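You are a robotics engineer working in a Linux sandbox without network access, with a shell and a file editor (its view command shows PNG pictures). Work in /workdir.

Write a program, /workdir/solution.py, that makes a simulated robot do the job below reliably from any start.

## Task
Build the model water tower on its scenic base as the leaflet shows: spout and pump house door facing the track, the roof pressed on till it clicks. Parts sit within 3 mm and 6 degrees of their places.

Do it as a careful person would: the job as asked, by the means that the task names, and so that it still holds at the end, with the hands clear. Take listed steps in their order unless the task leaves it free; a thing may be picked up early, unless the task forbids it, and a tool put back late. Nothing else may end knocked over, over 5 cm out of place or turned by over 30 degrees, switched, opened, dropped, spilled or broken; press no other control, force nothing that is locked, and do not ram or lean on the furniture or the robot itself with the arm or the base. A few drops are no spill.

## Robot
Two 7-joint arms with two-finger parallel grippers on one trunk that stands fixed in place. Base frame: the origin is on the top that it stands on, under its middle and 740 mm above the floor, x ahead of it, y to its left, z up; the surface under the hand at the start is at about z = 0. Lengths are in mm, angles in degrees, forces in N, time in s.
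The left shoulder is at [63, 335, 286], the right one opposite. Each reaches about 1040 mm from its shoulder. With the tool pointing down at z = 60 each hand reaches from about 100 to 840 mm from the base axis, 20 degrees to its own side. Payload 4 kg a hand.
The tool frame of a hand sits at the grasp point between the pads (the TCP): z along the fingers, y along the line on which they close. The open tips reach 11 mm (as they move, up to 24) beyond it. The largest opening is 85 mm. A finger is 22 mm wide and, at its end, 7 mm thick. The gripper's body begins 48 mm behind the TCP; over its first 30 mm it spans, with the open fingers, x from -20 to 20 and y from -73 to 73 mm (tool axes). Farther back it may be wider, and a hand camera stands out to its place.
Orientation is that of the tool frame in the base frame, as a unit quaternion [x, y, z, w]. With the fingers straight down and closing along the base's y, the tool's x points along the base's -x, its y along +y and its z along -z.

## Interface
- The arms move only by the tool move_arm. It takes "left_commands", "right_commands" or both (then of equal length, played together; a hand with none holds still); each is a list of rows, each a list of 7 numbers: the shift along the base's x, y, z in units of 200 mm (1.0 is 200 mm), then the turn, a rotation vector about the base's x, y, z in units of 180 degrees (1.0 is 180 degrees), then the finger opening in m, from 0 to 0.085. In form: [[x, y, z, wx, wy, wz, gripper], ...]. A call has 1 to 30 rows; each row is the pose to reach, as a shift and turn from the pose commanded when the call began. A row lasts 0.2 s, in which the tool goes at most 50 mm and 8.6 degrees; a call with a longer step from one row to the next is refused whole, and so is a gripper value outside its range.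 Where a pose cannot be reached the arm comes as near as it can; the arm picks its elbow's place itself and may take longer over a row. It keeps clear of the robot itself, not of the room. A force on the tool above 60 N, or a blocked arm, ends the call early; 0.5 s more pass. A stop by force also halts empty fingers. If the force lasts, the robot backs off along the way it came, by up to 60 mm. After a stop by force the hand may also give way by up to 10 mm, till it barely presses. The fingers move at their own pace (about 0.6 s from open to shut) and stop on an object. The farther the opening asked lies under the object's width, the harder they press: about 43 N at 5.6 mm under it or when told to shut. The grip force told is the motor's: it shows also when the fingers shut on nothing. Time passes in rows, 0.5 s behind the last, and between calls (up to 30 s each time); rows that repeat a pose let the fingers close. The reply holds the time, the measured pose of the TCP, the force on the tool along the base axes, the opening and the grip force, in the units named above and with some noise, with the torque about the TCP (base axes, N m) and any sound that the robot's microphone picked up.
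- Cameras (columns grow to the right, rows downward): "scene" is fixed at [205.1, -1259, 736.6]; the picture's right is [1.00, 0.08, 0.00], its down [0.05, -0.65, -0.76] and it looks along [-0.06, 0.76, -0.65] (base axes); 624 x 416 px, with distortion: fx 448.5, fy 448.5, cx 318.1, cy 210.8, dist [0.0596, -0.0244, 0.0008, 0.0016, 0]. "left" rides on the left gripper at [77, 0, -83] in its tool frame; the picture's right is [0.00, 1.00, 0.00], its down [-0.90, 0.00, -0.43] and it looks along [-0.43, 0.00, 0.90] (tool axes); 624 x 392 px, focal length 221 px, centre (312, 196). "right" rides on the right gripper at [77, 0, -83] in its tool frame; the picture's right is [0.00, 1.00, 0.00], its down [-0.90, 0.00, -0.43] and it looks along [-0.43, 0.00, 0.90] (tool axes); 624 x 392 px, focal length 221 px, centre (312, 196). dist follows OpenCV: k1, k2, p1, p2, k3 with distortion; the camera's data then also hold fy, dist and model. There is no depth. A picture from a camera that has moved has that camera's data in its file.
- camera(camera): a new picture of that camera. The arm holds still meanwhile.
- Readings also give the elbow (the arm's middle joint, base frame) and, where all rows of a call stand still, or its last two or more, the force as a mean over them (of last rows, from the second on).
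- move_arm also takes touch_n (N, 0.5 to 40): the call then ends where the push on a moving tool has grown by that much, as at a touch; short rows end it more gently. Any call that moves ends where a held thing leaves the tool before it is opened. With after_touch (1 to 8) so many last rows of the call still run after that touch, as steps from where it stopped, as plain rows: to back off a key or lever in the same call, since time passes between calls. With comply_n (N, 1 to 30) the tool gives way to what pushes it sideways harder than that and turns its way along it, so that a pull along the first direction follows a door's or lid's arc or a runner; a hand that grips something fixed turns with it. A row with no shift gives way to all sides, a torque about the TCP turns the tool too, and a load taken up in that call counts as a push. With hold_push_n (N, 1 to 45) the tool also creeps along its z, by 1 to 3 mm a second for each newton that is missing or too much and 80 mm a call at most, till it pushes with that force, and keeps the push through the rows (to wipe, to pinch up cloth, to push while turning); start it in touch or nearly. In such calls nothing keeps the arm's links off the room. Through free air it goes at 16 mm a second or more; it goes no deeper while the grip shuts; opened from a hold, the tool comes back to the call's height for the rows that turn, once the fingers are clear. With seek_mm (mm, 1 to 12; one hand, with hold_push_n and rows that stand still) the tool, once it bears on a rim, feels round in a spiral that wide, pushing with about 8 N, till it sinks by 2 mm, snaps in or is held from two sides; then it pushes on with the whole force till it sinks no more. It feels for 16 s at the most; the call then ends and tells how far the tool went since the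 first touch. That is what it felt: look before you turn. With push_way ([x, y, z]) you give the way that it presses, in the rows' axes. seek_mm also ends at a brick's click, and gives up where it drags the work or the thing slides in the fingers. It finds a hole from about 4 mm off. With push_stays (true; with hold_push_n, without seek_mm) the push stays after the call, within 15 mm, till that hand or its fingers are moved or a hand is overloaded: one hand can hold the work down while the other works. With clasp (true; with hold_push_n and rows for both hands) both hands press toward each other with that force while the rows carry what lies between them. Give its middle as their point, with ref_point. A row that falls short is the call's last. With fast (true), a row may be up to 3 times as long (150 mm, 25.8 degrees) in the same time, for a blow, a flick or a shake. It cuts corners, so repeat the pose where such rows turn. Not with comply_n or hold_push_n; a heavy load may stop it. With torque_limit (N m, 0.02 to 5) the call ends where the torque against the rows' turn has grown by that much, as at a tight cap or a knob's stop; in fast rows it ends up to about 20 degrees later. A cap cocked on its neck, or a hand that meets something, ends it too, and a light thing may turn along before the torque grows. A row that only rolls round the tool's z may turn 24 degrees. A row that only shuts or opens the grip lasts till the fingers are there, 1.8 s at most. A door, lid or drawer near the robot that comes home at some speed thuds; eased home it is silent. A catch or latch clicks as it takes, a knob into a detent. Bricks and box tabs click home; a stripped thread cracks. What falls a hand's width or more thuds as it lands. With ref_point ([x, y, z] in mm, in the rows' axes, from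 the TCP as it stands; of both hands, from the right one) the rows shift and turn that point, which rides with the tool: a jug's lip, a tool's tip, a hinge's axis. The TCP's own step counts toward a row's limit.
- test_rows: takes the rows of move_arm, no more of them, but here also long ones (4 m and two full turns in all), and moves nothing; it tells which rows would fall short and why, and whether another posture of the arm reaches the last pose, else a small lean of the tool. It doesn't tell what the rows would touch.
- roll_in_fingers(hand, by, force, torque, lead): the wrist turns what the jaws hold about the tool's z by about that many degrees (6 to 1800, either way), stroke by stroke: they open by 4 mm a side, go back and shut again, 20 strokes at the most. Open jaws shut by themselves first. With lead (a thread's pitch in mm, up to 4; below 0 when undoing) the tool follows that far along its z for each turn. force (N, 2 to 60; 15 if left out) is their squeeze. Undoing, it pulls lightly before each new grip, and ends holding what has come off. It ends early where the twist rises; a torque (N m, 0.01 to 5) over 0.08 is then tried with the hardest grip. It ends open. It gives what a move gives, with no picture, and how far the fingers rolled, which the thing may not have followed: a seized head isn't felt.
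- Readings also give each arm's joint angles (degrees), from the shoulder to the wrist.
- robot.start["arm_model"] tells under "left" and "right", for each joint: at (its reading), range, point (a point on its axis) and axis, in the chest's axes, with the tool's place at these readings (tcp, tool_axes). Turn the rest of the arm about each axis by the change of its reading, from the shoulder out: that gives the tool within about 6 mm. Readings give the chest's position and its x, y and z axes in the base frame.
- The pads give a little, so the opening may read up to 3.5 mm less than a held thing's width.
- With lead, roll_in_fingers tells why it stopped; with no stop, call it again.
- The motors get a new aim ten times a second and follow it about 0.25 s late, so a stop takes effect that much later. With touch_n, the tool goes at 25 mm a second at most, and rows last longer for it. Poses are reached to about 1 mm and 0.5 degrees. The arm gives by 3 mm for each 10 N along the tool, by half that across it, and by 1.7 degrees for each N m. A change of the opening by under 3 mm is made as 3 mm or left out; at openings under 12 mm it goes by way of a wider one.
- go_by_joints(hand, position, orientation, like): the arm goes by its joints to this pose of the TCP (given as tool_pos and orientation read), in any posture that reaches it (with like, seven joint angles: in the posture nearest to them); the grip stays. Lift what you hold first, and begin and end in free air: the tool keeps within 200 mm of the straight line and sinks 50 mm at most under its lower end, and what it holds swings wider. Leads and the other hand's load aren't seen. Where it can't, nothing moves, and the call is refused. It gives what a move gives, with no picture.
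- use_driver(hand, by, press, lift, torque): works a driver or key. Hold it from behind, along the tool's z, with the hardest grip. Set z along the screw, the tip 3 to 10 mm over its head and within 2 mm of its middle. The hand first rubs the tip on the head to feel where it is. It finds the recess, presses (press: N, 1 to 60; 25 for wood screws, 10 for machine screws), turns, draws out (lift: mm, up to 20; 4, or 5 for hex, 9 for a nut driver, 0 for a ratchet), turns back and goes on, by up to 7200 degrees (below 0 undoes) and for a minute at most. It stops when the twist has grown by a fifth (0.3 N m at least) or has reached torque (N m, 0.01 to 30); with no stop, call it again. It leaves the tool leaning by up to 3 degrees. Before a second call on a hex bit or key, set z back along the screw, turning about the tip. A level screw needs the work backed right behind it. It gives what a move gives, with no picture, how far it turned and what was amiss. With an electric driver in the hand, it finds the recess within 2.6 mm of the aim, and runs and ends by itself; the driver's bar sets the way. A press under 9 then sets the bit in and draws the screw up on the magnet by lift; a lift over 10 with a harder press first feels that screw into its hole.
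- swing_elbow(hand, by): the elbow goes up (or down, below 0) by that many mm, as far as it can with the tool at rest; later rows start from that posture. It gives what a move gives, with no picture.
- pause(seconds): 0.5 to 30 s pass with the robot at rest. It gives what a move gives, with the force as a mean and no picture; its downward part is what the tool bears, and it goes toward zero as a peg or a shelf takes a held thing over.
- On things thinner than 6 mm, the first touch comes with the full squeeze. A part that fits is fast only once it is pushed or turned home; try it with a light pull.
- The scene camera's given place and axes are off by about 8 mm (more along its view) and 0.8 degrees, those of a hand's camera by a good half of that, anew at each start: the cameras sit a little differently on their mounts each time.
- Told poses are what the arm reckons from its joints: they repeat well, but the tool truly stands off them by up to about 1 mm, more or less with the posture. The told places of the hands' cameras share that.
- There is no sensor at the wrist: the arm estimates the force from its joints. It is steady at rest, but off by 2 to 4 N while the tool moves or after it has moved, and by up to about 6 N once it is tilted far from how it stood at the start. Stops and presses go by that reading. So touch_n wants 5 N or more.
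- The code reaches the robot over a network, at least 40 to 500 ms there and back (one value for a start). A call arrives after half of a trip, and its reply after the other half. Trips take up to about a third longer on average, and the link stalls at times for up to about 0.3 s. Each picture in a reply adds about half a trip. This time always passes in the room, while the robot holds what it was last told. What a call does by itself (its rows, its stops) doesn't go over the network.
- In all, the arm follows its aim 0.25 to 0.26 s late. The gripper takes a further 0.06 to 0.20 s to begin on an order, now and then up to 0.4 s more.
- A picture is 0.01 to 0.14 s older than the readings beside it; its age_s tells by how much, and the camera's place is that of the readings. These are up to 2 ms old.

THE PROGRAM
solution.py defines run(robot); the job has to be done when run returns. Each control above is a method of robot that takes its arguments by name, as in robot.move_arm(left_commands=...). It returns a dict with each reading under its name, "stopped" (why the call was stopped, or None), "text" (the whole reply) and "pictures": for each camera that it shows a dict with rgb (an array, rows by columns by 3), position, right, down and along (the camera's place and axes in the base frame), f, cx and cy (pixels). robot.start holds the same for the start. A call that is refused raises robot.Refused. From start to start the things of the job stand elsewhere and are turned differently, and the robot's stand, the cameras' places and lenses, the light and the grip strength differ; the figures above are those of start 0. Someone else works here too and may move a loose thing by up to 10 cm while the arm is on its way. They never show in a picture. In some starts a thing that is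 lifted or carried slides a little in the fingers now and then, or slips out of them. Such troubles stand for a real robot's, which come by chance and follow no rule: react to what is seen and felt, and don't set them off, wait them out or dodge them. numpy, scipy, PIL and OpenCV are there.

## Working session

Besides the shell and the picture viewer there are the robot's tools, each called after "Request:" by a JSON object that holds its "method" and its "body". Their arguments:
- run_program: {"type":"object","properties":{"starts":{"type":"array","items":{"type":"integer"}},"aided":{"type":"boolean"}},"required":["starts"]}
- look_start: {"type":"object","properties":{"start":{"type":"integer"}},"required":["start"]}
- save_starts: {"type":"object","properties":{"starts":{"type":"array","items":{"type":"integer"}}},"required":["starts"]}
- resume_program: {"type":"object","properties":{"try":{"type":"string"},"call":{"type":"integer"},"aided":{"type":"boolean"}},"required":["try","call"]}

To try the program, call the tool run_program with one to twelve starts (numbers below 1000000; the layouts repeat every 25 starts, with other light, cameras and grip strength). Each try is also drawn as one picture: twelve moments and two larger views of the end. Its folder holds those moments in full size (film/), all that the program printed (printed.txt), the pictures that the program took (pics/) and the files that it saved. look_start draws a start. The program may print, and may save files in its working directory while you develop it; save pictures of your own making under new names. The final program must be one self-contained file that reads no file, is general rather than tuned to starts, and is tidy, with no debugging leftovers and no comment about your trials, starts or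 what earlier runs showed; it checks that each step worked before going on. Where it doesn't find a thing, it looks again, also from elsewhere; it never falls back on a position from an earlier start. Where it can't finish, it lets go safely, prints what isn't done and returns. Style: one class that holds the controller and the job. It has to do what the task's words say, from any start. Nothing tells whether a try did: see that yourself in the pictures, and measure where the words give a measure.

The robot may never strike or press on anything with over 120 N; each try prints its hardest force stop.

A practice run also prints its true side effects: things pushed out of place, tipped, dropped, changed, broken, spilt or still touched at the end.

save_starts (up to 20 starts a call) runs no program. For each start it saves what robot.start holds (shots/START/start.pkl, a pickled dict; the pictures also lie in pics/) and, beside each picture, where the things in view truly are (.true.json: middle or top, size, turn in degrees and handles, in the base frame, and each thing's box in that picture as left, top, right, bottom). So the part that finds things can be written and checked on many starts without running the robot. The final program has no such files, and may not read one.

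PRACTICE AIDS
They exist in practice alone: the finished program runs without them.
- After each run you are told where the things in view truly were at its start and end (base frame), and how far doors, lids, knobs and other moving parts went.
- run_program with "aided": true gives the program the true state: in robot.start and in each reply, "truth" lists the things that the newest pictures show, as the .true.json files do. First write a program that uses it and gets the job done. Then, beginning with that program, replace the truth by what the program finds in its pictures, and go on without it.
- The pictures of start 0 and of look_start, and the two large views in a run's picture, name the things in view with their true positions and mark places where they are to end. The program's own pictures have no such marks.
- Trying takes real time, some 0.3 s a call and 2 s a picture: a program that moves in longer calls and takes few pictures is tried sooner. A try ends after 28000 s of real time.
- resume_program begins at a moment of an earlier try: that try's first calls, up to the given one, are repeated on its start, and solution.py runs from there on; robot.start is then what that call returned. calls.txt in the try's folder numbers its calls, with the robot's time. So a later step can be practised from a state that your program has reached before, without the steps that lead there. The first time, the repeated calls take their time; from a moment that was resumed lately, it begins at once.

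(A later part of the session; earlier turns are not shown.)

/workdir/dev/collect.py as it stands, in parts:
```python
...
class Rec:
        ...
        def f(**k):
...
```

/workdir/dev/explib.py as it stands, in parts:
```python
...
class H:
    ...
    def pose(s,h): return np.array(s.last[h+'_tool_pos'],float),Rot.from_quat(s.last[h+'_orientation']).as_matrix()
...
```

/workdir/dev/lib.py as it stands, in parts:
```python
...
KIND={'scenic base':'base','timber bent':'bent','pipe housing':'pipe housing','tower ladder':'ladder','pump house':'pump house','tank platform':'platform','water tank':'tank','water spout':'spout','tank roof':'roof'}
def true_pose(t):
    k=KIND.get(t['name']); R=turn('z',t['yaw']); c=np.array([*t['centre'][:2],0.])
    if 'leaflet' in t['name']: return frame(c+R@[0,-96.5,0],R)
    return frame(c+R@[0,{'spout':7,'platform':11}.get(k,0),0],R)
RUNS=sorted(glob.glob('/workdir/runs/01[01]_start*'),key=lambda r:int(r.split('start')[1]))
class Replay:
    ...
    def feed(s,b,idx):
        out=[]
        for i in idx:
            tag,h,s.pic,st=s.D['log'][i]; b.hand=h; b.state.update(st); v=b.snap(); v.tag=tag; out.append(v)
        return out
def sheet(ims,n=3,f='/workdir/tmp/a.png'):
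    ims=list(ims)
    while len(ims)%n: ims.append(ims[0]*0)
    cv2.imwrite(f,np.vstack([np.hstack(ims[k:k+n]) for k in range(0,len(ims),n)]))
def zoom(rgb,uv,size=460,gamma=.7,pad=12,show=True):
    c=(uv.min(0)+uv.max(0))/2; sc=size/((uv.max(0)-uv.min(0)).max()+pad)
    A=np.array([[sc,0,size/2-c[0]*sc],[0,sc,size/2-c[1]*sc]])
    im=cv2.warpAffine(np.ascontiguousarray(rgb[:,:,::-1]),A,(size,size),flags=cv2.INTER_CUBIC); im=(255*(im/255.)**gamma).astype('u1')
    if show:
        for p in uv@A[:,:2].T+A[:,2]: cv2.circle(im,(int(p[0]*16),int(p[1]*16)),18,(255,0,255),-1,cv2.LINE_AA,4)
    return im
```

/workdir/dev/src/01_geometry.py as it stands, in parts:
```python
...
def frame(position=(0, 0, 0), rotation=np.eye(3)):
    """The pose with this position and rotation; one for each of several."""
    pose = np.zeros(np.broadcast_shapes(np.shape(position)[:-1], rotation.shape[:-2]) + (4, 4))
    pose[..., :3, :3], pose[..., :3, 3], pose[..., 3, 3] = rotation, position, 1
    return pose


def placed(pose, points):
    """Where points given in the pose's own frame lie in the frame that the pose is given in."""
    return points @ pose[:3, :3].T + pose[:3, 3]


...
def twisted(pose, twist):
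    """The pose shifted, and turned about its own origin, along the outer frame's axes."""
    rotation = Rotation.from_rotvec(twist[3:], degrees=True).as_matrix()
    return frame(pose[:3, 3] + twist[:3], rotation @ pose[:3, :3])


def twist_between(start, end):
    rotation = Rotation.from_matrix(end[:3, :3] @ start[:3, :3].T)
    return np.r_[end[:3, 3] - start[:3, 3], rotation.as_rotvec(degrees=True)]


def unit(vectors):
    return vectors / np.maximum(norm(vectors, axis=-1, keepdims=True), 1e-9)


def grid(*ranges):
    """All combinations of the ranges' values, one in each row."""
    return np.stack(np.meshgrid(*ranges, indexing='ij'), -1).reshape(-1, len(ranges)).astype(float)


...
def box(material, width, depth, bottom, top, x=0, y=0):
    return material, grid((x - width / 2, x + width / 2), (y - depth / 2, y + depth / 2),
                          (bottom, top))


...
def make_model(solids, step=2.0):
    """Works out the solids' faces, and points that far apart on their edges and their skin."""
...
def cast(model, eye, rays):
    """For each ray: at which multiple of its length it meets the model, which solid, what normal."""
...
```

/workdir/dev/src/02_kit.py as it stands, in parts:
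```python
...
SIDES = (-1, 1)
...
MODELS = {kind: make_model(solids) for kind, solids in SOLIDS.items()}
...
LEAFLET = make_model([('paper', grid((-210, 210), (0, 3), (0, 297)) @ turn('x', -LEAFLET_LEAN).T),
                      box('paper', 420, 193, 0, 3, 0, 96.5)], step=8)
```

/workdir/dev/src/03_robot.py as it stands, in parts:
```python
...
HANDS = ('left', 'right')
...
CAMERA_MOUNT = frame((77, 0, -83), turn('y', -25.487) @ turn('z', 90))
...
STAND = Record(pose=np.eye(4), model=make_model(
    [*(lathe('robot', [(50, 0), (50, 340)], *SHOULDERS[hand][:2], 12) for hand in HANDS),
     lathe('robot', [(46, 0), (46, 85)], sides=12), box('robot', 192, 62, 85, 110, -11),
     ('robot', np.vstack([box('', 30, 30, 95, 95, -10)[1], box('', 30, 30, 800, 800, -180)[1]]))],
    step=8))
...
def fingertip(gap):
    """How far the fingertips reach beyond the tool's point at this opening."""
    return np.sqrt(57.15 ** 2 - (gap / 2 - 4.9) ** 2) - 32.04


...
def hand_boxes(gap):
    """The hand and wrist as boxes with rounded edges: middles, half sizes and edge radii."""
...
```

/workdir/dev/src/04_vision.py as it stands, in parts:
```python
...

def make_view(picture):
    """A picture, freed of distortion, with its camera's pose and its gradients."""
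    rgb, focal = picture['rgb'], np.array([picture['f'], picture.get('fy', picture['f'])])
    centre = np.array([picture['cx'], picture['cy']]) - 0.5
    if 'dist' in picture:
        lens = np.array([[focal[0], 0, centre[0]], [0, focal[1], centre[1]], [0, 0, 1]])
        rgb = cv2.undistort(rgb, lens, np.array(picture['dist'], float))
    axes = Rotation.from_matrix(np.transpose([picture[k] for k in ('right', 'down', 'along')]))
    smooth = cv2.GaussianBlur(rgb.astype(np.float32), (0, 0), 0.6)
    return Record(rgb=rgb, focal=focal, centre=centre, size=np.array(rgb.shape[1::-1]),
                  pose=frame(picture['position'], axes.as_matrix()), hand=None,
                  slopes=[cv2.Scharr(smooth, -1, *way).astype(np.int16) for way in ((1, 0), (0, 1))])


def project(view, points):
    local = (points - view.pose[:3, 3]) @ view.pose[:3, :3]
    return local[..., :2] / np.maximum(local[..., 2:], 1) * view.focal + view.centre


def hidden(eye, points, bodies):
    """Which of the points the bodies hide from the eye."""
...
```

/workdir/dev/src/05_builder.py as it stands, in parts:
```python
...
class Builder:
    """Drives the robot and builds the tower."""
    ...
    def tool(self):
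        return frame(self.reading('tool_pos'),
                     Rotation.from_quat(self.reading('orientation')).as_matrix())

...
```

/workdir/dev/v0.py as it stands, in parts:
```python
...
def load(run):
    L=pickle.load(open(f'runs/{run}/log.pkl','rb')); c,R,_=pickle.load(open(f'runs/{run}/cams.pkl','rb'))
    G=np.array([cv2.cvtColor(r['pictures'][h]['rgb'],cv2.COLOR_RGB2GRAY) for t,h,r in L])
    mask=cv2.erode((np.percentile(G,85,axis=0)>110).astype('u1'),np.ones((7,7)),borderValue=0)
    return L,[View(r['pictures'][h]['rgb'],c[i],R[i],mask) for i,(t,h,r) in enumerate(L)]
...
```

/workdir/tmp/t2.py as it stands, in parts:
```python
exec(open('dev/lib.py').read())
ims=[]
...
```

View /workdir/tmp/a.png

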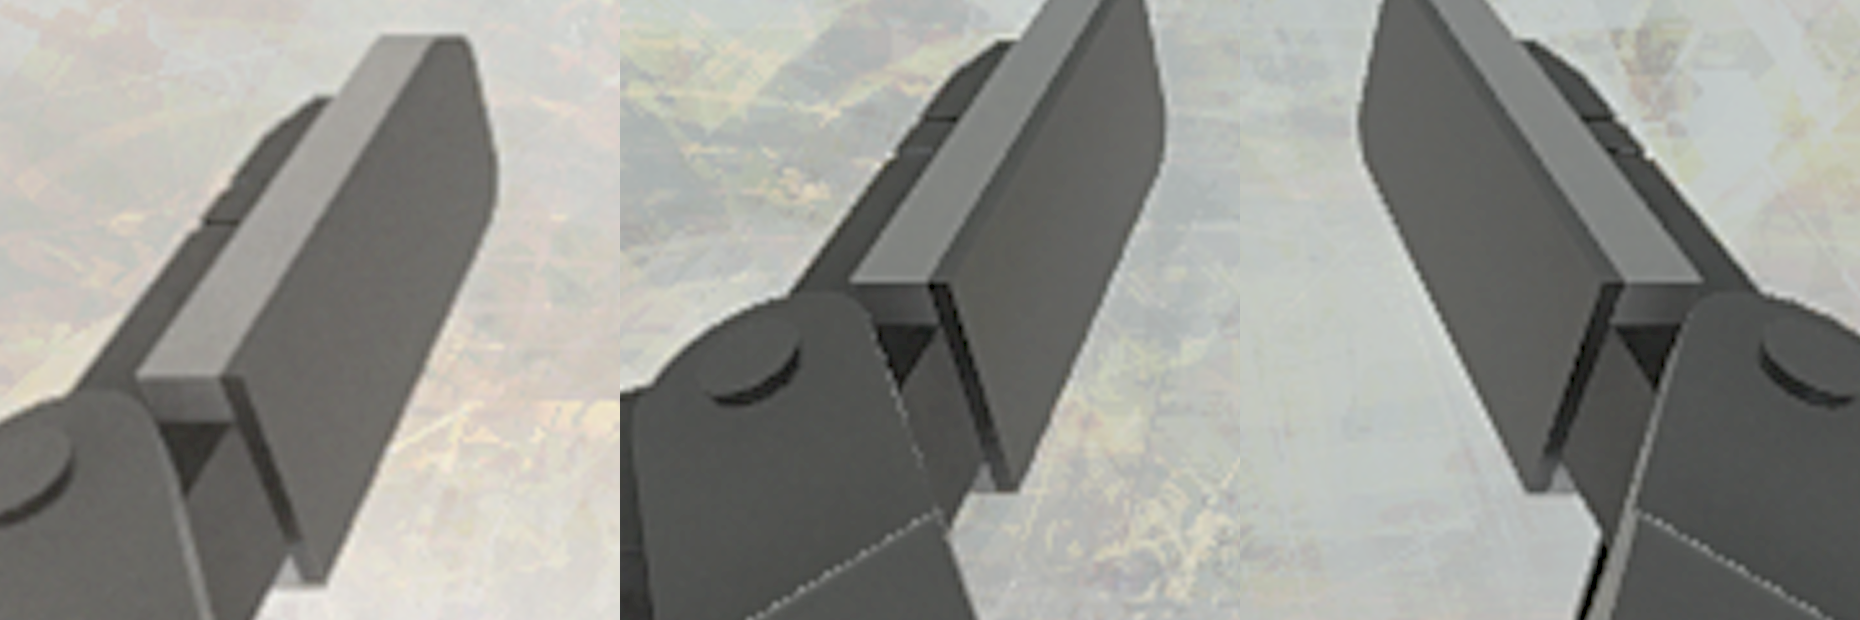

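```bash
cd /workdir && cat >> dev/src/04_vision.py <<'E'
def in_picture(view, pixels):
    return ((pixels > 2) & (pixels < view.size - 3)).all(-1)


def shown_edges(body, view, others):
    """The numbers of the body's edge points at which the view should show an edge."""
    model, eye = body.model, placed(inv(body.pose), view.pose[:3, 3])
    facing = np.einsum('nj,nkj->nk', model.edges - eye, model.flanks) < 0
    points = placed(body.pose, model.edges)
    shown = np.flatnonzero(((facing[:, 0] != facing[:, 1]) | facing[:, 0] & model.sharp)
                           & in_picture(view, project(view, points)))
    rays = model.edges[shown] - eye
    aside = 0.15 * unit(np.cross(rays, model.tangents[shown]))
    (far_a, solid_a, normal_a), (far_b, solid_b, normal_b) = (
        cast(model, eye, rays + side * aside) for side in SIDES)
    foremost = np.abs(np.minimum(far_a, far_b) - 1) * norm(rays, axis=1) < 1.5
    contrast = ((model.materials[solid_a] != model.materials[solid_b])
                | ((normal_a * normal_b).sum(1) < 0.8))
    shown = shown[foremost & contrast]
    return shown[~hidden(view.pose[:3, 3], points[shown], others)]


def nearest_edges(view, pixels, normals, leeway):
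    """How far along each normal the picture has an edge across it, and how surely (0 to 1)."""
    steps = np.arange(-np.ceil(2.5 * leeway) - 1, np.ceil(2.5 * leeway) + 1.1, 0.5)
    probes = (pixels[:, None] + steps[:, None] * normals[:, None]).astype(np.float32)
    gx, gy = (cv2.remap(slope, probes, None, cv2.INTER_CUBIC) / 32 for slope in view.slopes)
    across = norm(gx * normals[:, None, :1] + gy * normals[:, None, 1:], axis=2)
    aligned = across ** 2 / ((gx ** 2 + gy ** 2).sum(2) + 1e-6)
    before, here, after = across[:, :-2], across[:, 1:-1], across[:, 2:]
    peak = (here > before) & (here >= after)
    offsets = steps[1:-1] + peak * (before - after) / np.minimum(before - 2 * here + after, -1e-6) / 4
    weights = (peak * here ** 2 / (here ** 2 + 64) * aligned[:, 1:-1] ** 4
               * np.exp(-(offsets / leeway) ** 2 / 2))
    total = weights.sum(1)
    return (weights * offsets).sum(1) / (total + 1e-9), total / (total + 0.15)


def edge_equations(body, shown, view, leeway, pivot):
    """How edge points move in the picture with a twist about the pivot, and how far they should."""
    if not len(shown):
        return np.zeros((0, 6)), np.zeros(0), np.zeros(0)
    points = placed(body.pose, body.model.edges[shown])
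    pixels = project(view, points)
    along = unit(project(view, points + body.model.tangents[shown] @ body.pose[:3, :3].T) - pixels)
    normals = along[:, ::-1] * (-1, 1)
    depths = (points - view.pose[:3, 3]) @ view.pose[:3, 2:3]
    pulls = np.c_[normals * view.focal, -(normals * (pixels - view.centre)).sum(1)] / depths
    pulls = pulls @ view.pose[:3, :3].T
    return (np.c_[pulls, np.radians(np.cross(points - pivot, pulls))],
            *nearest_edges(view, pixels, normals, leeway))


def fit(body, views, surroundings, spread, axes=np.eye(3)):
    """Moves the body onto its edges in the pictures, and tells what share of them it found.

    The spread says how far it may be off, as a twist along the axes.
    """
    both = np.kron(np.eye(2), axes)
    prior, start = both @ np.diag(1 / np.square(spread)) @ both.T, body.pose
    for leeways in ((2.5, 2, 1.5, 1.2), (1, 0.8, 0.7, 0.7)):
        shown = [shown_edges(body, view, surroundings(view)) for view in views]
        for leeway in leeways:
            motion, offsets, weights = map(np.concatenate, zip(*(
                edge_equations(body, some, view, leeway, body.pose[:3, 3])
                for some, view in zip(shown, views))))
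            weighted = motion.T * weights / leeway
            step = np.linalg.solve(weighted @ motion + prior,
                                   weighted @ offsets + prior @ twist_between(body.pose, start))
            body.pose = twisted(body.pose, step)
    return weights.sum() / (len(weights) + 10)


E
cat > tmp/t3.py <<'E'
exec(open('dev/lib.py').read())
# mount from the base alone (all views), then the pads' shape from the median picture
def fingers(gap): 
    m,h,r=hand_boxes(gap); return make_model([('f',a+(b+c)*grid(SIDES,SIDES,SIDES)) for a,b,c in zip(m[:7],h,r)],step=30)
FM=fingers(85.)
out=[]
for run in RUNS:
    R=Replay(run); b=Builder(R); V=R.feed(b,range(len(R.D['log'])))
    T=[Record(model=MODELS[KIND[t['name']]],pose=true_pose(t),kind=KIND[t['name']]) for t in R.truth if t['name'] in KIND]
    base=[t for t in T if t.kind=='base'][0]; p0=base.pose
    sur=lambda v:[STAND,Record(model=FM,pose=v.tool)]+[t for t in T if t is not base]
    mount=CAMERA_MOUNT; P=np.diag(1/np.square([5,5,5,.5,.5,.5,.5,.5,1,.01,.01,.5]))*30
    for it,lw in enumerate((5,4,3,3,2,2,1.5,1.5,1.2,1,1,.8,.8)):
        vs=V[:6] if it<5 else V
        if it in(0,5,9): sh=[shown_edges(base,v,sur(v)) for v in vs]
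        H=P.copy(); g=P@np.r_[twist_between(mount,CAMERA_MOUNT),twist_between(base.pose,p0)]; ws=[];rs=[]
        for s,v in zip(sh,vs):
            v.pose=v.tool@mount
            Jb,r,w=edge_equations(base,s,v,lw,base.pose[:3,3]); Jm=-edge_equations(base,s,v,lw,v.pose[:3,3])[0]@np.kron(np.eye(2),v.tool[:3,:3])
            J=np.c_[Jm,Jb]; H+=(J.T*w)@J; g+=(J.T*w)@r; ws.append(w); rs.append(r)
        d=np.linalg.solve(H,g); mount=twisted(mount,d[:6]); base.pose=twisted(base.pose,d[6:])
    w=np.concatenate(ws); r=np.concatenate(rs)
    print(run[-7:],b.hand,twist_between(CAMERA_MOUNT,mount),twist_between(p0,base.pose),w.mean().round(2),np.sqrt((w*r*r).sum()/w.sum()).round(2))
    out.append((mount,np.percentile([v.rgb for v in V],60,axis=0).astype('u1'),V[0].gap))
pickle.dump(out,open('tmp/mounts.pkl','wb'))
E
time python3 tmp/t3.py
```

```text
_start0 right [-3.07  0.57  8.99 -0.07 -0.22 -0.02] [-0.28  1.   -0.57 -0.    0.   -0.06] 0.73 0.45
_start1 left [-4.58 -1.86  3.38  0.19  0.01  0.25] [-0.11 -0.43 -0.39 -0.    0.   -0.24] 0.76 0.39
_start2 right [ 1.04  1.45 -6.3  -0.18 -0.08 -0.05] [ 0.56 -0.05 -0.27  0.   -0.    0.16] 0.69 0.55
_start3 right [ 4.22  2.28  2.31 -0.21  0.    0.52] [-0.08  0.16  0.21 -0.   -0.   -0.12] 0.7 0.48
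_start4 left [-3.37  5.75  7.71 -0.1   0.11  0.52] [ 0.54  0.06 -0.07  0.   -0.    0.34] 0.77 0.39
_start6 right [ 0.02  0.98  3.59  0.2   0.41 -0.09] [-0.13  0.48  0.01 -0.    0.   -0.39] 0.71 0.49
_start7 left [ 6.14 -7.15  2.26  0.19  0.19  0.16] [ 0.11 -0.28 -0.56 -0.   -0.    0.19] 0.72 0.5
_start8 right [-5.34  5.54  2.98  0.18  0.23  0.18] [-0.29 -0.77  0.4   0.   -0.    0.  ] 0.72 0.44
_start9 right [ 0.52  6.15  3.77 -0.06 -0.02  0.02] [ 0.38  0.69  0.01  0.    0.   -0.02] 0.74 0.46
start10 left [ 0.8   2.21 -3.13  0.12  0.19 -0.1 ] [-0.79  0.07 -0.52 -0.    0.    0.15] 0.77 0.38
start11 right [ 5.56  0.43 -3.32 -0.11 -0.16  0.35] [-0.29 -0.49 -0.22  0.   -0.   -0.12] 0.76 0.41
start12 right [ 2.58 -0.83 -2.45 -0.06  0.21 -0.14] [ 0.24  0.14  0.19  0.   -0.    0.39] 0.76 0.4
start13 left [  0.48  -2.84 -11.16   0.27   0.13   0.38] [-0.22  0.26  0.82  0.   -0.   -0.06] 0.74 0.42
start14 right [-1.49 -1.24  3.56  0.02 -0.13  0.05] [-0.9   0.14 -0.08 -0.   -0.    0.31] 0.73 0.44
real	1m1.909s
user	1m2.582s
sys	0m0.648s
```

```bash
cd /workdir && cat > tmp/t4.py <<'E'
exec(open('dev/lib.py').read())
M=pickle.load(open('tmp/mounts.pkl','rb'))
def pads(gap,dt=0,L=37.5,rub=1.3,th=7.6,hw=11,ch=1.2,dg=0):
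    tip=fingertip(gap)+dt
    face=[(s*x,z) for s in SIDES for x,z in((hw,tip-L),(hw,tip-ch),(hw-ch,tip))]
    S=[(m,np.array([(x,s*(gap/2+dg+y),z) for x,z in face for y in ys])) for s in SIDES for m,ys in(('rubber',(0,rub)),('plate',(rub,th)))]
    return make_model(S,step=1)
def back(gap):
    tip=fingertip(gap)
    return make_model([box('k',17,13,tip-40,tip-4,0,s*(gap/2+8.5)) for s in SIDES]+[box('k',38,30,tip-70,tip-41,0,s*(gap/2+19)) for s in SIDES],step=30)
par=dict(dt=0,L=37.5,rub=1.3,th=7.6,hw=11,ch=1.2,dg=0)
V=[]
for m,rgb,g in M:
    v=make_view(dict(rgb=rgb,f=221.1,cx=312,cy=196,position=m[:3,3],right=m[:3,0],down=m[:3,1],along=m[:3,2])); v.m0=v.pose; V.append(v)
B=[Record(model=back(85.1),pose=np.eye(4))]
def evaluate(par,show=False):
    model=pads(85.1,**par); D=[]; S=[];ims=[];E=[]
    for v in V:
        b=Record(model=model,pose=np.eye(4))
        s=fit(b,[v],lambda v:B,[5,5,5,.001,.001,.001]); D.append(b.pose[:3,3]); S.append(s)
        k=shown_edges(b,v,B); J,r,w=edge_equations(b,k,v,.7,np.zeros(3)); E.append(np.sqrt((w*r*r).sum()/w.sum()))
        if show and len(ims)<3:
            uv=project(v,placed(b.pose,model.edges[k])); ims.append(zoom(v.rgb,uv[uv[:,0]<312],620,.5))
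    if show: sheet(ims); print(np.array(D).T)
    return np.mean(S),np.mean(E),np.mean(D,0),np.std(D,0)
print(evaluate(par,True))
for k,d in dict(L=.3,rub=.25,th=.25,hw=.25,ch=.4,dg=.25).items():
    for s in SIDES: print(k,s*d,[np.round(x,3) for x in evaluate({**par,k:par[k]+s*d})[:3]])
E
time python3 tmp/t4.py
```

```text
[[ 0.36  0.72  0.5   0.23  0.93 -0.25  0.44  0.49  0.23  0.88  0.31  0.31  0.17  0.39]
 [ 0.25  0.22  0.34 -0.06 -0.23  0.35 -0.04  0.21  0.3   0.68  0.07  0.42 -0.39  0.3 ]
 [ 0.46  0.64 -1.14 -0.39 -0.1  -0.41  0.04  0.1  -0.09  0.73 -0.01 -0.44 -1.03  0.3 ]]
(np.float64(0.6364993295066534), np.float64(0.2880135191512571), array([ 0.41,  0.17, -0.1 ]), array([0.29, 0.27, 0.54]))
L -0.3 [np.float64(0.64), np.float64(0.278), array([ 0.41,  0.17, -0.38])]
L 0.3 [np.float64(0.632), np.float64(0.315), array([0.41, 0.17, 0.19])]
rub -0.25 [np.float64(0.619), np.float64(0.367), array([ 0.69,  0.17, -0.3 ])]
rub 0.25 [np.float64(0.646), np.float64(0.401), array([0.1 , 0.17, 0.12])]
th -0.25 [np.float64(0.656), np.float64(0.399), array([ 0.31,  0.17, -0.08])]
th 0.25 [np.float64(0.633), np.float64(0.263), array([ 0.43,  0.17, -0.1 ])]
hw -0.25 [np.float64(0.644), np.float64(0.331), array([ 0.55,  0.17, -0.1 ])]
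hw 0.25 [np.float64(0.621), np.float64(0.358), array([ 0.25,  0.17, -0.1 ])]
ch -0.4 [np.float64(0.633), np.float64(0.291), array([ 0.4 ,  0.17, -0.1 ])]
ch 0.4 [np.float64(0.639), np.float64(0.282), array([ 0.41,  0.17, -0.09])]
dg -0.25 [np.float64(0.629), np.float64(0.31), array([ 0.82,  0.18, -0.43])]
dg 0.25 [np.float64(0.644), np.float64(0.294), array([-0.01,  0.17,  0.24])]
real	0m9.583s
user	0m9.662s
sys	0m0.121s
```

View /workdir/tmp/a.png

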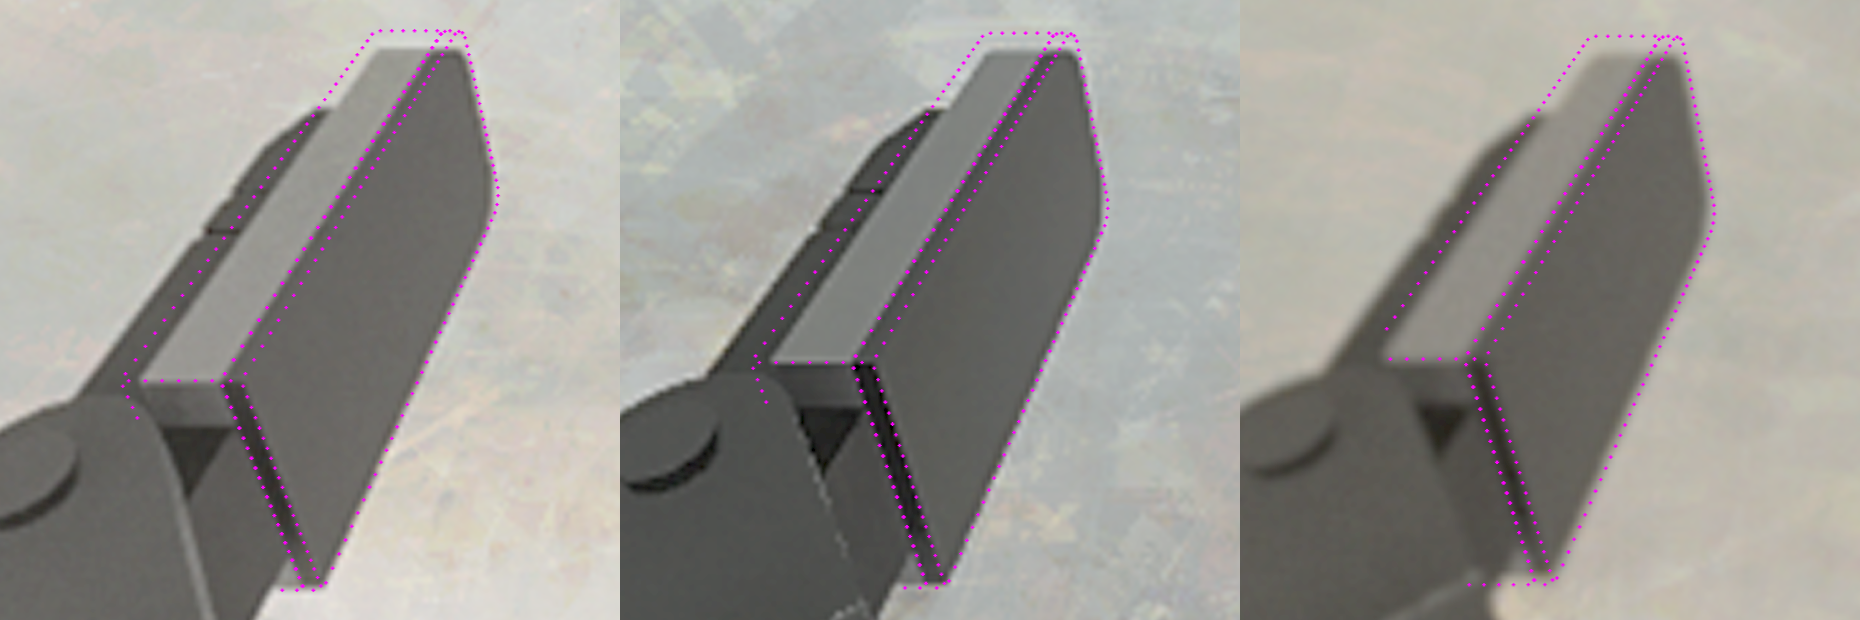

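```bash
cd /workdir && cat > tmp/t4.py <<'E'
exec(open('dev/lib.py').read())
M=pickle.load(open('tmp/mounts.pkl','rb'))
def pads(gap,dt=0,L=37.5,rub=1.3,th=6.6,hw=11,r=4,dg=0):
    tip=fingertip(gap)+dt
    face=[(s*x,z) for s in SIDES for x,z in[(hw,tip-L)]+[(hw-r+r*np.cos(a),tip-r+r*np.sin(a)) for a in np.radians([0,30,60,90])]]
    S=[(m,np.array([(x,s*(gap/2+dg+y),z) for x,z in face for y in ys])) for s in SIDES for m,ys in(('rubber',(0,rub)),('plate',(rub,th)))]
    return make_model(S,step=1)
def back(gap):
    tip=fingertip(gap)
    return make_model([box('k',14,12,tip-40,tip-4,0,s*(gap/2+7.5)) for s in SIDES]+[box('k',38,30,tip-70,tip-43,0,s*(gap/2+19)) for s in SIDES],step=30)
par=dict(dt=0,L=37.5,rub=1.3,th=6.6,hw=11,r=4,dg=0)
V=[]
for m,rgb,g in M:
    v=make_view(dict(rgb=rgb,f=221.1,cx=312,cy=196,position=m[:3,3],right=m[:3,0],down=m[:3,1],along=m[:3,2])); v.m0=v.pose; V.append(v)
B=[Record(model=back(85.1),pose=np.eye(4))]
def evaluate(par,show=False):
    model=pads(85.1,**par); D=[]; S=[];ims=[];E=[]
    for v in V:
        b=Record(model=model,pose=np.eye(4))
        s=fit(b,[v],lambda v:B,[5,5,5,.001,.001,.001]); D.append(b.pose[:3,3])
        k=shown_edges(b,v,B); J,r,w=edge_equations(b,k,v,1.5,np.zeros(3)); E.append(np.sqrt((w*r*r).sum()/w.sum())); S.append(s)
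        if show and len(ims)<3:
            uv=project(v,placed(b.pose,model.edges[k])); ims.append(zoom(v.rgb,uv[uv[:,0]<312],620,.5))
    if show: sheet(ims); print(np.array(D).T)
    return np.mean(S),np.mean(E),np.mean(D,0),np.std(D,0)
print(evaluate(par,True))
for k,d in dict(L=.5,rub=.2,th=.25,hw=.2,r=1,dg=.2).items():
    for s in SIDES: print(k,s*d,*[np.round(x,3) for x in evaluate({**par,k:par[k]+s*d})[:3]])
E
time python3 tmp/t4.py
```

```text
[[ 0.27  0.62  0.54  0.17  0.85 -0.31  0.37  0.42  0.15  0.79  0.21  0.21  0.12  0.33]
 [ 0.26  0.22  0.35 -0.06 -0.24  0.36 -0.03  0.21  0.3   0.68  0.08  0.41 -0.38  0.3 ]
 [ 0.44  0.64 -1.18 -0.42 -0.1  -0.43  0.01  0.08 -0.11  0.73 -0.02 -0.45 -1.07  0.28]]
(np.float64(0.7301960460496647), np.float64(0.5130510064234362), array([ 0.34,  0.17, -0.11]), array([0.29, 0.27, 0.55]))
L -0.5 0.744 0.482 [ 0.35  0.17 -0.58]
L 0.5 0.707 0.566 [0.37 0.17 0.39]
rub -0.2 0.715 0.545 [ 0.49  0.17 -0.27]
rub 0.2 0.733 0.522 [0.19 0.17 0.04]
th -0.25 0.728 0.514 [ 0.43  0.17 -0.12]
th 0.25 0.724 0.547 [ 0.26  0.17 -0.11]
hw -0.2 0.737 0.503 [ 0.49  0.17 -0.12]
hw 0.2 0.717 0.55 [ 0.18  0.17 -0.12]
r -1 0.7 0.56 [ 0.38  0.17 -0.09]
r 1 0.745 0.471 [ 0.36  0.17 -0.1 ]
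dg -0.2 0.72 0.54 [ 0.65  0.18 -0.37]
dg 0.2 0.739 0.49 [0.03 0.17 0.15]
real	0m9.031s
user	0m9.089s
sys	0m0.144s
```

View /workdir/tmp/a.png

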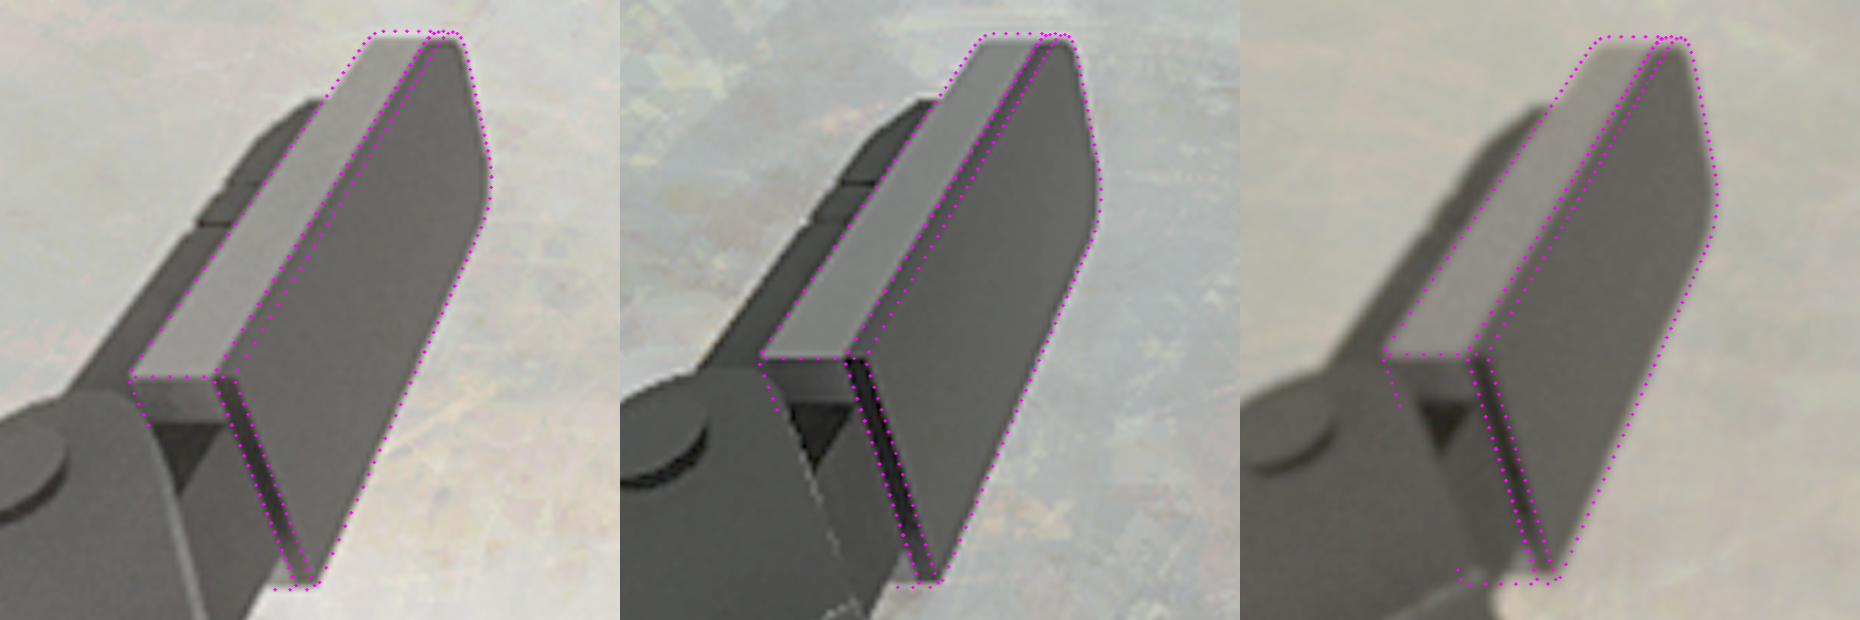

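```bash
cd /workdir && python3 - <<'E'
s=open('dev/src/04_vision.py').read()
s=s.replace('''    smooth = cv2.GaussianBlur(rgb.astype(np.float32), (0, 0), 0.6)
    return Record(rgb=rgb, focal=focal, centre=centre, size=np.array(rgb.shape[1::-1]),
                  pose=frame(picture['position'], axes.as_matrix()), hand=None,
                  slopes=[cv2.Scharr(smooth, -1, *way).astype(np.int16) for way in ((1, 0), (0, 1))])
''','''    light = cv2.GaussianBlur((rgb / np.float32(255)) ** GAMMA, (0, 0), 0.6)
    return Record(rgb=rgb, focal=focal, centre=centre, size=np.array(rgb.shape[1::-1]),
                  pose=frame(picture['position'], axes.as_matrix()), hand=None,
                  slopes=[cv2.Scharr(light, -1, *way, scale=2000).astype(np.int16)
                          for way in ((1, 0), (0, 1))],
                  gain=255 / 64000 / GAMMA * (light.mean(2) + 0.002) ** (1 / GAMMA - 1))
''')
s=s.replace("cv2.remap(slope, probes, None, cv2.INTER_CUBIC) / 32 for slope in view.slopes","cv2.remap(slope, probes, None, cv2.INTER_CUBIC).astype(np.float32)\n              for slope in view.slopes")
s=s.replace('''    weights = (peak * here ** 2 / (here ** 2 + 64) * aligned[:, 1:-1] ** 4
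''','''    contrast = here * cv2.remap(view.gain, probes, None, cv2.INTER_LINEAR)[:, 1:-1]
    weights = (peak * contrast ** 2 / (contrast ** 2 + 64) * aligned[:, 1:-1] ** 4
''')
s=s.replace("def make_view(","GAMMA = 2.2\n\n\ndef make_view(")
open('dev/src/04_vision.py','w').write(s)
s=open('tmp/t4.py').read()
s=s[:s.index('print(evaluate(par,True))')]+'''
for GAMMA in (1,1.5,2.2,3):
    V[:]=[make_view(dict(rgb=rgb,f=221.1,cx=312,cy=196,position=m[:3,3],right=m[:3,0],down=m[:3,1],along=m[:3,2])) for m,rgb,g in M]
    for r in (4,5,6): print(GAMMA,r,*[np.round(x,3) for x in evaluate({**par,'r':r})])
'''
open('tmp/t5.py','w').write(s)
E
python3 tmp/t5.py; sed -i 's/for run in RUNS:/for run in RUNS[:14]:/' tmp/t3.py; python3 tmp/t3.py
```

```text
1 4 0.731 0.512 [ 0.34  0.17 -0.11] [0.29 0.27 0.55]
1 5 0.745 0.469 [ 0.36  0.17 -0.1 ] [0.28 0.27 0.55]
1 6 0.749 0.469 [ 0.41  0.17 -0.06] [0.28 0.27 0.54]
1.5 4 0.728 0.498 [ 0.34  0.17 -0.11] [0.29 0.27 0.54]
1.5 5 0.74 0.459 [ 0.36  0.17 -0.09] [0.28 0.27 0.54]
1.5 6 0.742 0.467 [ 0.4   0.17 -0.05] [0.28 0.27 0.54]
2.2 4 0.716 0.502 [ 0.34  0.17 -0.11] [0.28 0.27 0.54]
2.2 5 0.725 0.474 [ 0.36  0.17 -0.08] [0.28 0.27 0.53]
2.2 6 0.724 0.495 [ 0.4   0.17 -0.04] [0.28 0.27 0.53]
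3 4 0.67 0.578 [ 0.34  0.18 -0.1 ] [0.28 0.27 0.53]
3 5 0.677 0.555 [ 0.37  0.17 -0.06] [0.28 0.27 0.52]
3 6 0.675 0.579 [ 0.4   0.17 -0.01] [0.28 0.27 0.5 ]
_start0 right [-3.14  0.45  9.01 -0.08 -0.2   0.01] [-0.36  1.05 -0.46 -0.    0.   -0.1 ] 0.74 0.44
_start1 left [-4.59 -1.95  3.6   0.17  0.03  0.26] [-0.15 -0.32 -0.51 -0.    0.   -0.28] 0.76 0.4
_start2 right [ 0.62  1.3  -5.99 -0.22  0.03 -0.06] [ 0.51 -0.05 -0.2   0.   -0.    0.16] 0.69 0.51
_start3 right [ 4.09  2.41  2.42 -0.19  0.04  0.53] [-0.19  0.2   0.21 -0.   -0.   -0.13] 0.69 0.45
_start4 left [-3.39  5.74  7.85 -0.11  0.13  0.52] [ 0.55  0.1  -0.17  0.   -0.    0.33] 0.76 0.39
_start6 right [-0.01  0.88  3.74  0.18  0.43 -0.07] [-0.2   0.57  0.11 -0.   -0.   -0.39] 0.71 0.46
_start7 left [ 6.11 -7.01  2.38  0.21  0.21  0.14] [ 0.06 -0.2  -0.49 -0.   -0.    0.2 ] 0.72 0.49
_start8 right [-5.43  5.52  3.07  0.18  0.26  0.18] [-0.36 -0.73  0.42  0.   -0.   -0.  ] 0.71 0.42
_start9 right [ 0.49  6.15  3.92 -0.06  0.    0.02] [ 0.37  0.75  0.03  0.   -0.   -0.01] 0.74 0.43
start10 left [ 0.77  2.24 -3.12  0.12  0.2  -0.1 ] [-0.79  0.07 -0.44 -0.    0.    0.15] 0.77 0.38
start11 right [ 5.52  0.34 -3.23 -0.13 -0.15  0.36] [-0.34 -0.49 -0.18  0.   -0.   -0.12] 0.76 0.4
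start12 right [ 2.58 -0.81 -2.3  -0.06  0.22 -0.14] [ 0.19  0.17  0.13  0.   -0.    0.39] 0.76 0.39
start13 left [  0.43  -2.9  -11.     0.26   0.15   0.38] [-0.22  0.35  0.83  0.    0.   -0.06] 0.74 0.4
start14 right [-1.47 -1.47  3.74 -0.02 -0.12  0.07] [-0.99  0.2  -0.06 -0.   -0.    0.3 ] 0.73 0.42
```

```bash
cd /workdir && sed -i 's/^GAMMA = 2.2/GAMMA = 2.0/' dev/src/04_vision.py && cat > tmp/t6.py <<'E'
exec(open('dev/lib.py').read())
M=pickle.load(open('tmp/mounts.pkl','rb'))
def fingers(gap): 
    m,h,r=hand_boxes(gap); return make_model([('f',a+(b+c)*grid(SIDES,SIDES,SIDES)) for a,b,c in zip(m[:7],h,r)],step=30)
FM=fingers(85.); S={}; POS=[]
for run,(mount,_,_) in zip(RUNS,M):
    R=Replay(run); b=Builder(R); b.mounts=dict.fromkeys(HANDS,mount); V=R.feed(b,range(len(R.D['log'])))
    T=[Record(model=MODELS[KIND[t['name']]],pose=true_pose(t),kind=KIND[t['name']]) for t in R.truth if t['name'] in KIND]
    L=[Record(model=LEAFLET,pose=true_pose(t)) for t in R.truth if 'leaflet' in t['name']]
    base=[t for t in T if t.kind=='base'][0]; W=[]; W2=[]
    for v in V:
        G=grid(range(-300,301,20),range(-300,301,20),[0])+base.pose[:3,3]; uv=project(v,G); ok=in_picture(v,uv)&~hidden(v.pose[:3,3],G,[STAND,*L,*T,Record(model=FM,pose=v.tool)])
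        c=v.rgb[uv[ok,1].round().astype(int),uv[ok,0].round().astype(int)]+4.; l=np.log(c); f=np.c_[l[:,0]-l[:,1],l[:,2]-l[:,1],l[:,1]]
        W.append(np.median(f,0))
        l=np.log(v.rgb[:230:3,::3].reshape(-1,3)+4.); f=np.c_[l[:,0]-l[:,1],l[:,2]-l[:,1],l[:,1]]; W2.append(np.median(f,0))
    W=np.array(W); W2=np.array(W2); print(run[-7:],np.median(W,0),W.std(0),'all px',np.median(W2,0),np.median(W2[:6],0),W2.std(0),end=' ')
    sc=[]
    for t in T:
        sur=lambda v:[STAND,Record(model=FM,pose=v.tool)]+L+[o for o in T if o is not t]
        vs=sorted([v for v in V if v.tag==t.kind],key=lambda v:norm(v.pose[:3,3]-t.pose[:3,3]))[:1] or V[:6]
        p0=t.pose; sc.append(fit(t,vs,sur,[3,3,.7,.01,.01,3]))
        for v,w in zip(V,W):
            if norm(v.pose[:3,3]-t.pose[:3,3])>450: continue
            X=placed(t.pose,t.model.skin[::7]); uv=project(v,X); eye=v.pose[:3,3]
            ok=in_picture(v,uv)&((unit(eye-X)*(t.model.normals[::7]@t.pose[:3,:3].T)).sum(1)>.25)
            ok[ok]=~hidden(eye,X[ok],sur(v)+[t])
            l=np.log(v.rgb[uv[ok,1].round().astype(int),uv[ok,0].round().astype(int)]+4.); f=np.c_[l[:,0]-l[:,1],l[:,2]-l[:,1],l[:,1]]-np.median(W,0)
            for m in set(t.model.paint): S.setdefault((t.kind,str(m)),[]).append(f[t.model.paint[::7][ok]==m])
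    print(np.array(sc))
for k,v in S.items():
    v=np.vstack(v)
    if len(v)>30: print(k,len(v),*np.percentile(v,[10,50,90],axis=0).T)
pickle.dump({k:np.vstack(v) for k,v in S.items()},open('tmp/col.pkl','wb'))
E
time python3 tmp/t6.py
```

```text
_start0 [-0.02 -0.04  5.07] [0.   0.   0.13] all px [-0.02 -0.04  5.03] [-0.01 -0.05  5.  ] [0.01 0.01 0.11] [0.71 0.6  0.61 0.69 0.59 0.63 0.68 0.8  0.55 0.71]
_start1 [-0.06 -0.01  4.96] [0.   0.   0.12] all px [-0.06 -0.02  4.9 ] [-0.06 -0.02  4.92] [0.01 0.02 0.11] [0.73 0.59 0.61 0.69 0.69 0.63 0.7  0.81 0.66 0.73]
_start2 [-0.01 -0.08  4.99] [0.   0.01 0.1 ] all px [-0.01 -0.08  4.95] [-0.   -0.09  4.96] [0.01 0.01 0.1 ] [0.64 0.53 0.41 0.6  0.57 0.54 0.6  0.75 0.43 0.78]
_start3 [-0.03 -0.02  5.05] [0.   0.   0.11] all px [-0.03 -0.03  4.87] [-0.02 -0.03  4.89] [0.01 0.01 0.07] [0.64 0.52 0.53 0.69 0.55 0.64 0.61 0.76 0.56 0.67]
_start4 [-0.04 -0.01  5.23] [0.   0.   0.07] all px [-0.04 -0.02  5.15] [-0.04 -0.01  5.24] [0.01 0.01 0.1 ] [0.74 0.59 0.63 0.69 0.66 0.65 0.7  0.76 0.63 0.74]
_start6 [-0.05 -0.02  4.88] [0.   0.   0.11] all px [-0.05 -0.02  4.85] [-0.05 -0.03  4.84] [0.01 0.01 0.04] [0.67 0.   0.56 0.56 0.69 0.67 0.68 0.73 0.55 0.6 ]
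_start7 [-0.06 -0.01  5.11] [0.  0.  0.1] all px [-0.05 -0.02  5.02] [-0.05 -0.02  5.07] [0.02 0.02 0.08] [0.68 0.54 0.51 0.63 0.6  0.64 0.66 0.74 0.63 0.66]
_start8 [-0.03 -0.01  5.04] [0.   0.   0.09] all px [-0.02 -0.03  4.92] [-0.02 -0.03  4.91] [0.01 0.01 0.09] [0.67 0.   0.63 0.69 0.65 0.66 0.64 0.78 0.57 0.7 ]
_start9 [-0.05 -0.02  5.14] [0.   0.   0.07] all px [-0.04 -0.04  5.05] [-0.04 -0.03  5.09] [0.01 0.02 0.07] [0.69 0.56 0.53 0.63 0.56 0.66 0.71 0.77 0.56 0.67]
start10 [-0.06  0.04  5.17] [0.   0.   0.17] all px [-0.06  0.03  5.08] [-0.06  0.03  5.15] [0.02 0.03 0.1 ] [0.74 0.   0.58 0.64 0.63 0.71 0.68 0.81 0.63 0.65]
start11 [-0.04  0.    5.08] [0.  0.  0.1] all px [-0.04  0.    5.02] [-0.03 -0.    4.98] [0.01 0.01 0.1 ] [0.73 0.63 0.56 0.67 0.7  0.74 0.73 0.81 0.7  0.76]
start12 [-0.06  0.03  5.27] [0.   0.   0.11] all px [-0.06  0.02  5.19] [-0.05  0.01  5.19] [0.01 0.01 0.1 ] [0.74 0.62 0.64 0.68 0.67 0.71 0.74 0.81 0.67 0.72]
start13 [-0.08  0.06  4.96] [0.   0.   0.08] all px [-0.08  0.05  4.86] [-0.08  0.05  4.89] [0.01 0.02 0.1 ] [0.7  0.58 0.56 0.59 0.69 0.67 0.7  0.8  0.65 0.78]
start14 [-0.07  0.01  5.04] [0.   0.   0.12] all px [-0.06  0.    4.92] [-0.06  0.    4.94] [0.01 0.01 0.09] [0.69 0.51 0.55 0.69 0.68 0.64 0.66 0.8  0.54 0.69]
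('base', 'moss') 3225 [-0.32 -0.22 -0.05] [-0.43 -0.13 -0.04] [-1.71 -1.35 -0.75]
('base', 'stone') 11139 [-0.05  0.03  0.06] [-0.34 -0.11 -0.05] [-1.27 -0.32  0.14]
('base', 'grass') 31319 [-0.17 -0.11 -0.01] [-0.63 -0.53 -0.3 ] [-0.79 -0.27 -0.07]
('base', 'track') 17739 [0.06 0.1  0.16] [-0.17 -0.1  -0.06] [-1.35 -0.65 -0.13]
('bent', 'timber') 8970 [0.06 0.22 0.29] [-0.26 -0.17 -0.04] [-1.9  -1.32 -0.62]
('pipe housing', 'stone') 327 [0.01 0.06 0.1 ] [-0.23 -0.12 -0.02] [-1.11 -0.81 -0.24]
('pipe housing', 'yellow') 3120 [0.09 0.13 0.14] [-0.4  -0.35 -0.22] [-0.55 -0.27  0.26]
('ladder', 'ivory') 2453 [0.02 0.04 0.06] [-0.06 -0.03 -0.01] [-0.57 -0.1   0.21]
('pump house', 'red') 157 [0.11 0.41 0.59] [-0.21 -0.09  0.  ] [-1.73 -1.15 -0.69]
('pump house', 'yellow') 1219 [0.08 0.12 0.14] [-0.38 -0.33 -0.2 ] [-0.78 -0.42 -0.03]
('pump house', 'slate') 2701 [-0.02  0.    0.04] [-0.02  0.02  0.05] [-1.2  -0.82 -0.57]
('pump house', 'stone') 423 [0.02 0.06 0.1 ] [-0.21 -0.11 -0.03] [-1.09 -0.63 -0.26]
('pump house', 'door') 96 [-0.62 -0.31  0.02] [-0.4  -0.33 -0.17] [-1.19 -0.82 -0.34]
('platform', 'plank') 9572 [0.12 0.19 0.23] [-0.34 -0.25 -0.15] [-1.3  -0.46 -0.14]
('tank', 'red') 7300 [0.44 0.61 1.02] [-0.25 -0.13 -0.05] [-2.58 -1.35 -0.71]
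('tank', 'hole') 2882 [0.56 0.74 1.17] [-0.31 -0.15 -0.07] [-2.96 -1.78 -1.06]
('spout', 'timber') 1302 [0.05 0.2  0.26] [-0.22 -0.14 -0.02] [-1.71 -1.12 -0.56]
('spout', 'steel') 351 [-0.02  0.01  0.08] [-0.06 -0.01  0.01] [-1.07 -0.73 -0.39]
('roof', 'slate') 4291 [-0.02  0.    0.03] [-0.02  0.02  0.04] [-1.29 -0.84 -0.62]
('roof', 'yellow') 525 [0.05 0.12 0.15] [-0.37 -0.29 -0.13] [-0.91 -0.05  0.28]
real	0m23.530s
user	0m23.372s
sys	0m0.340s
```

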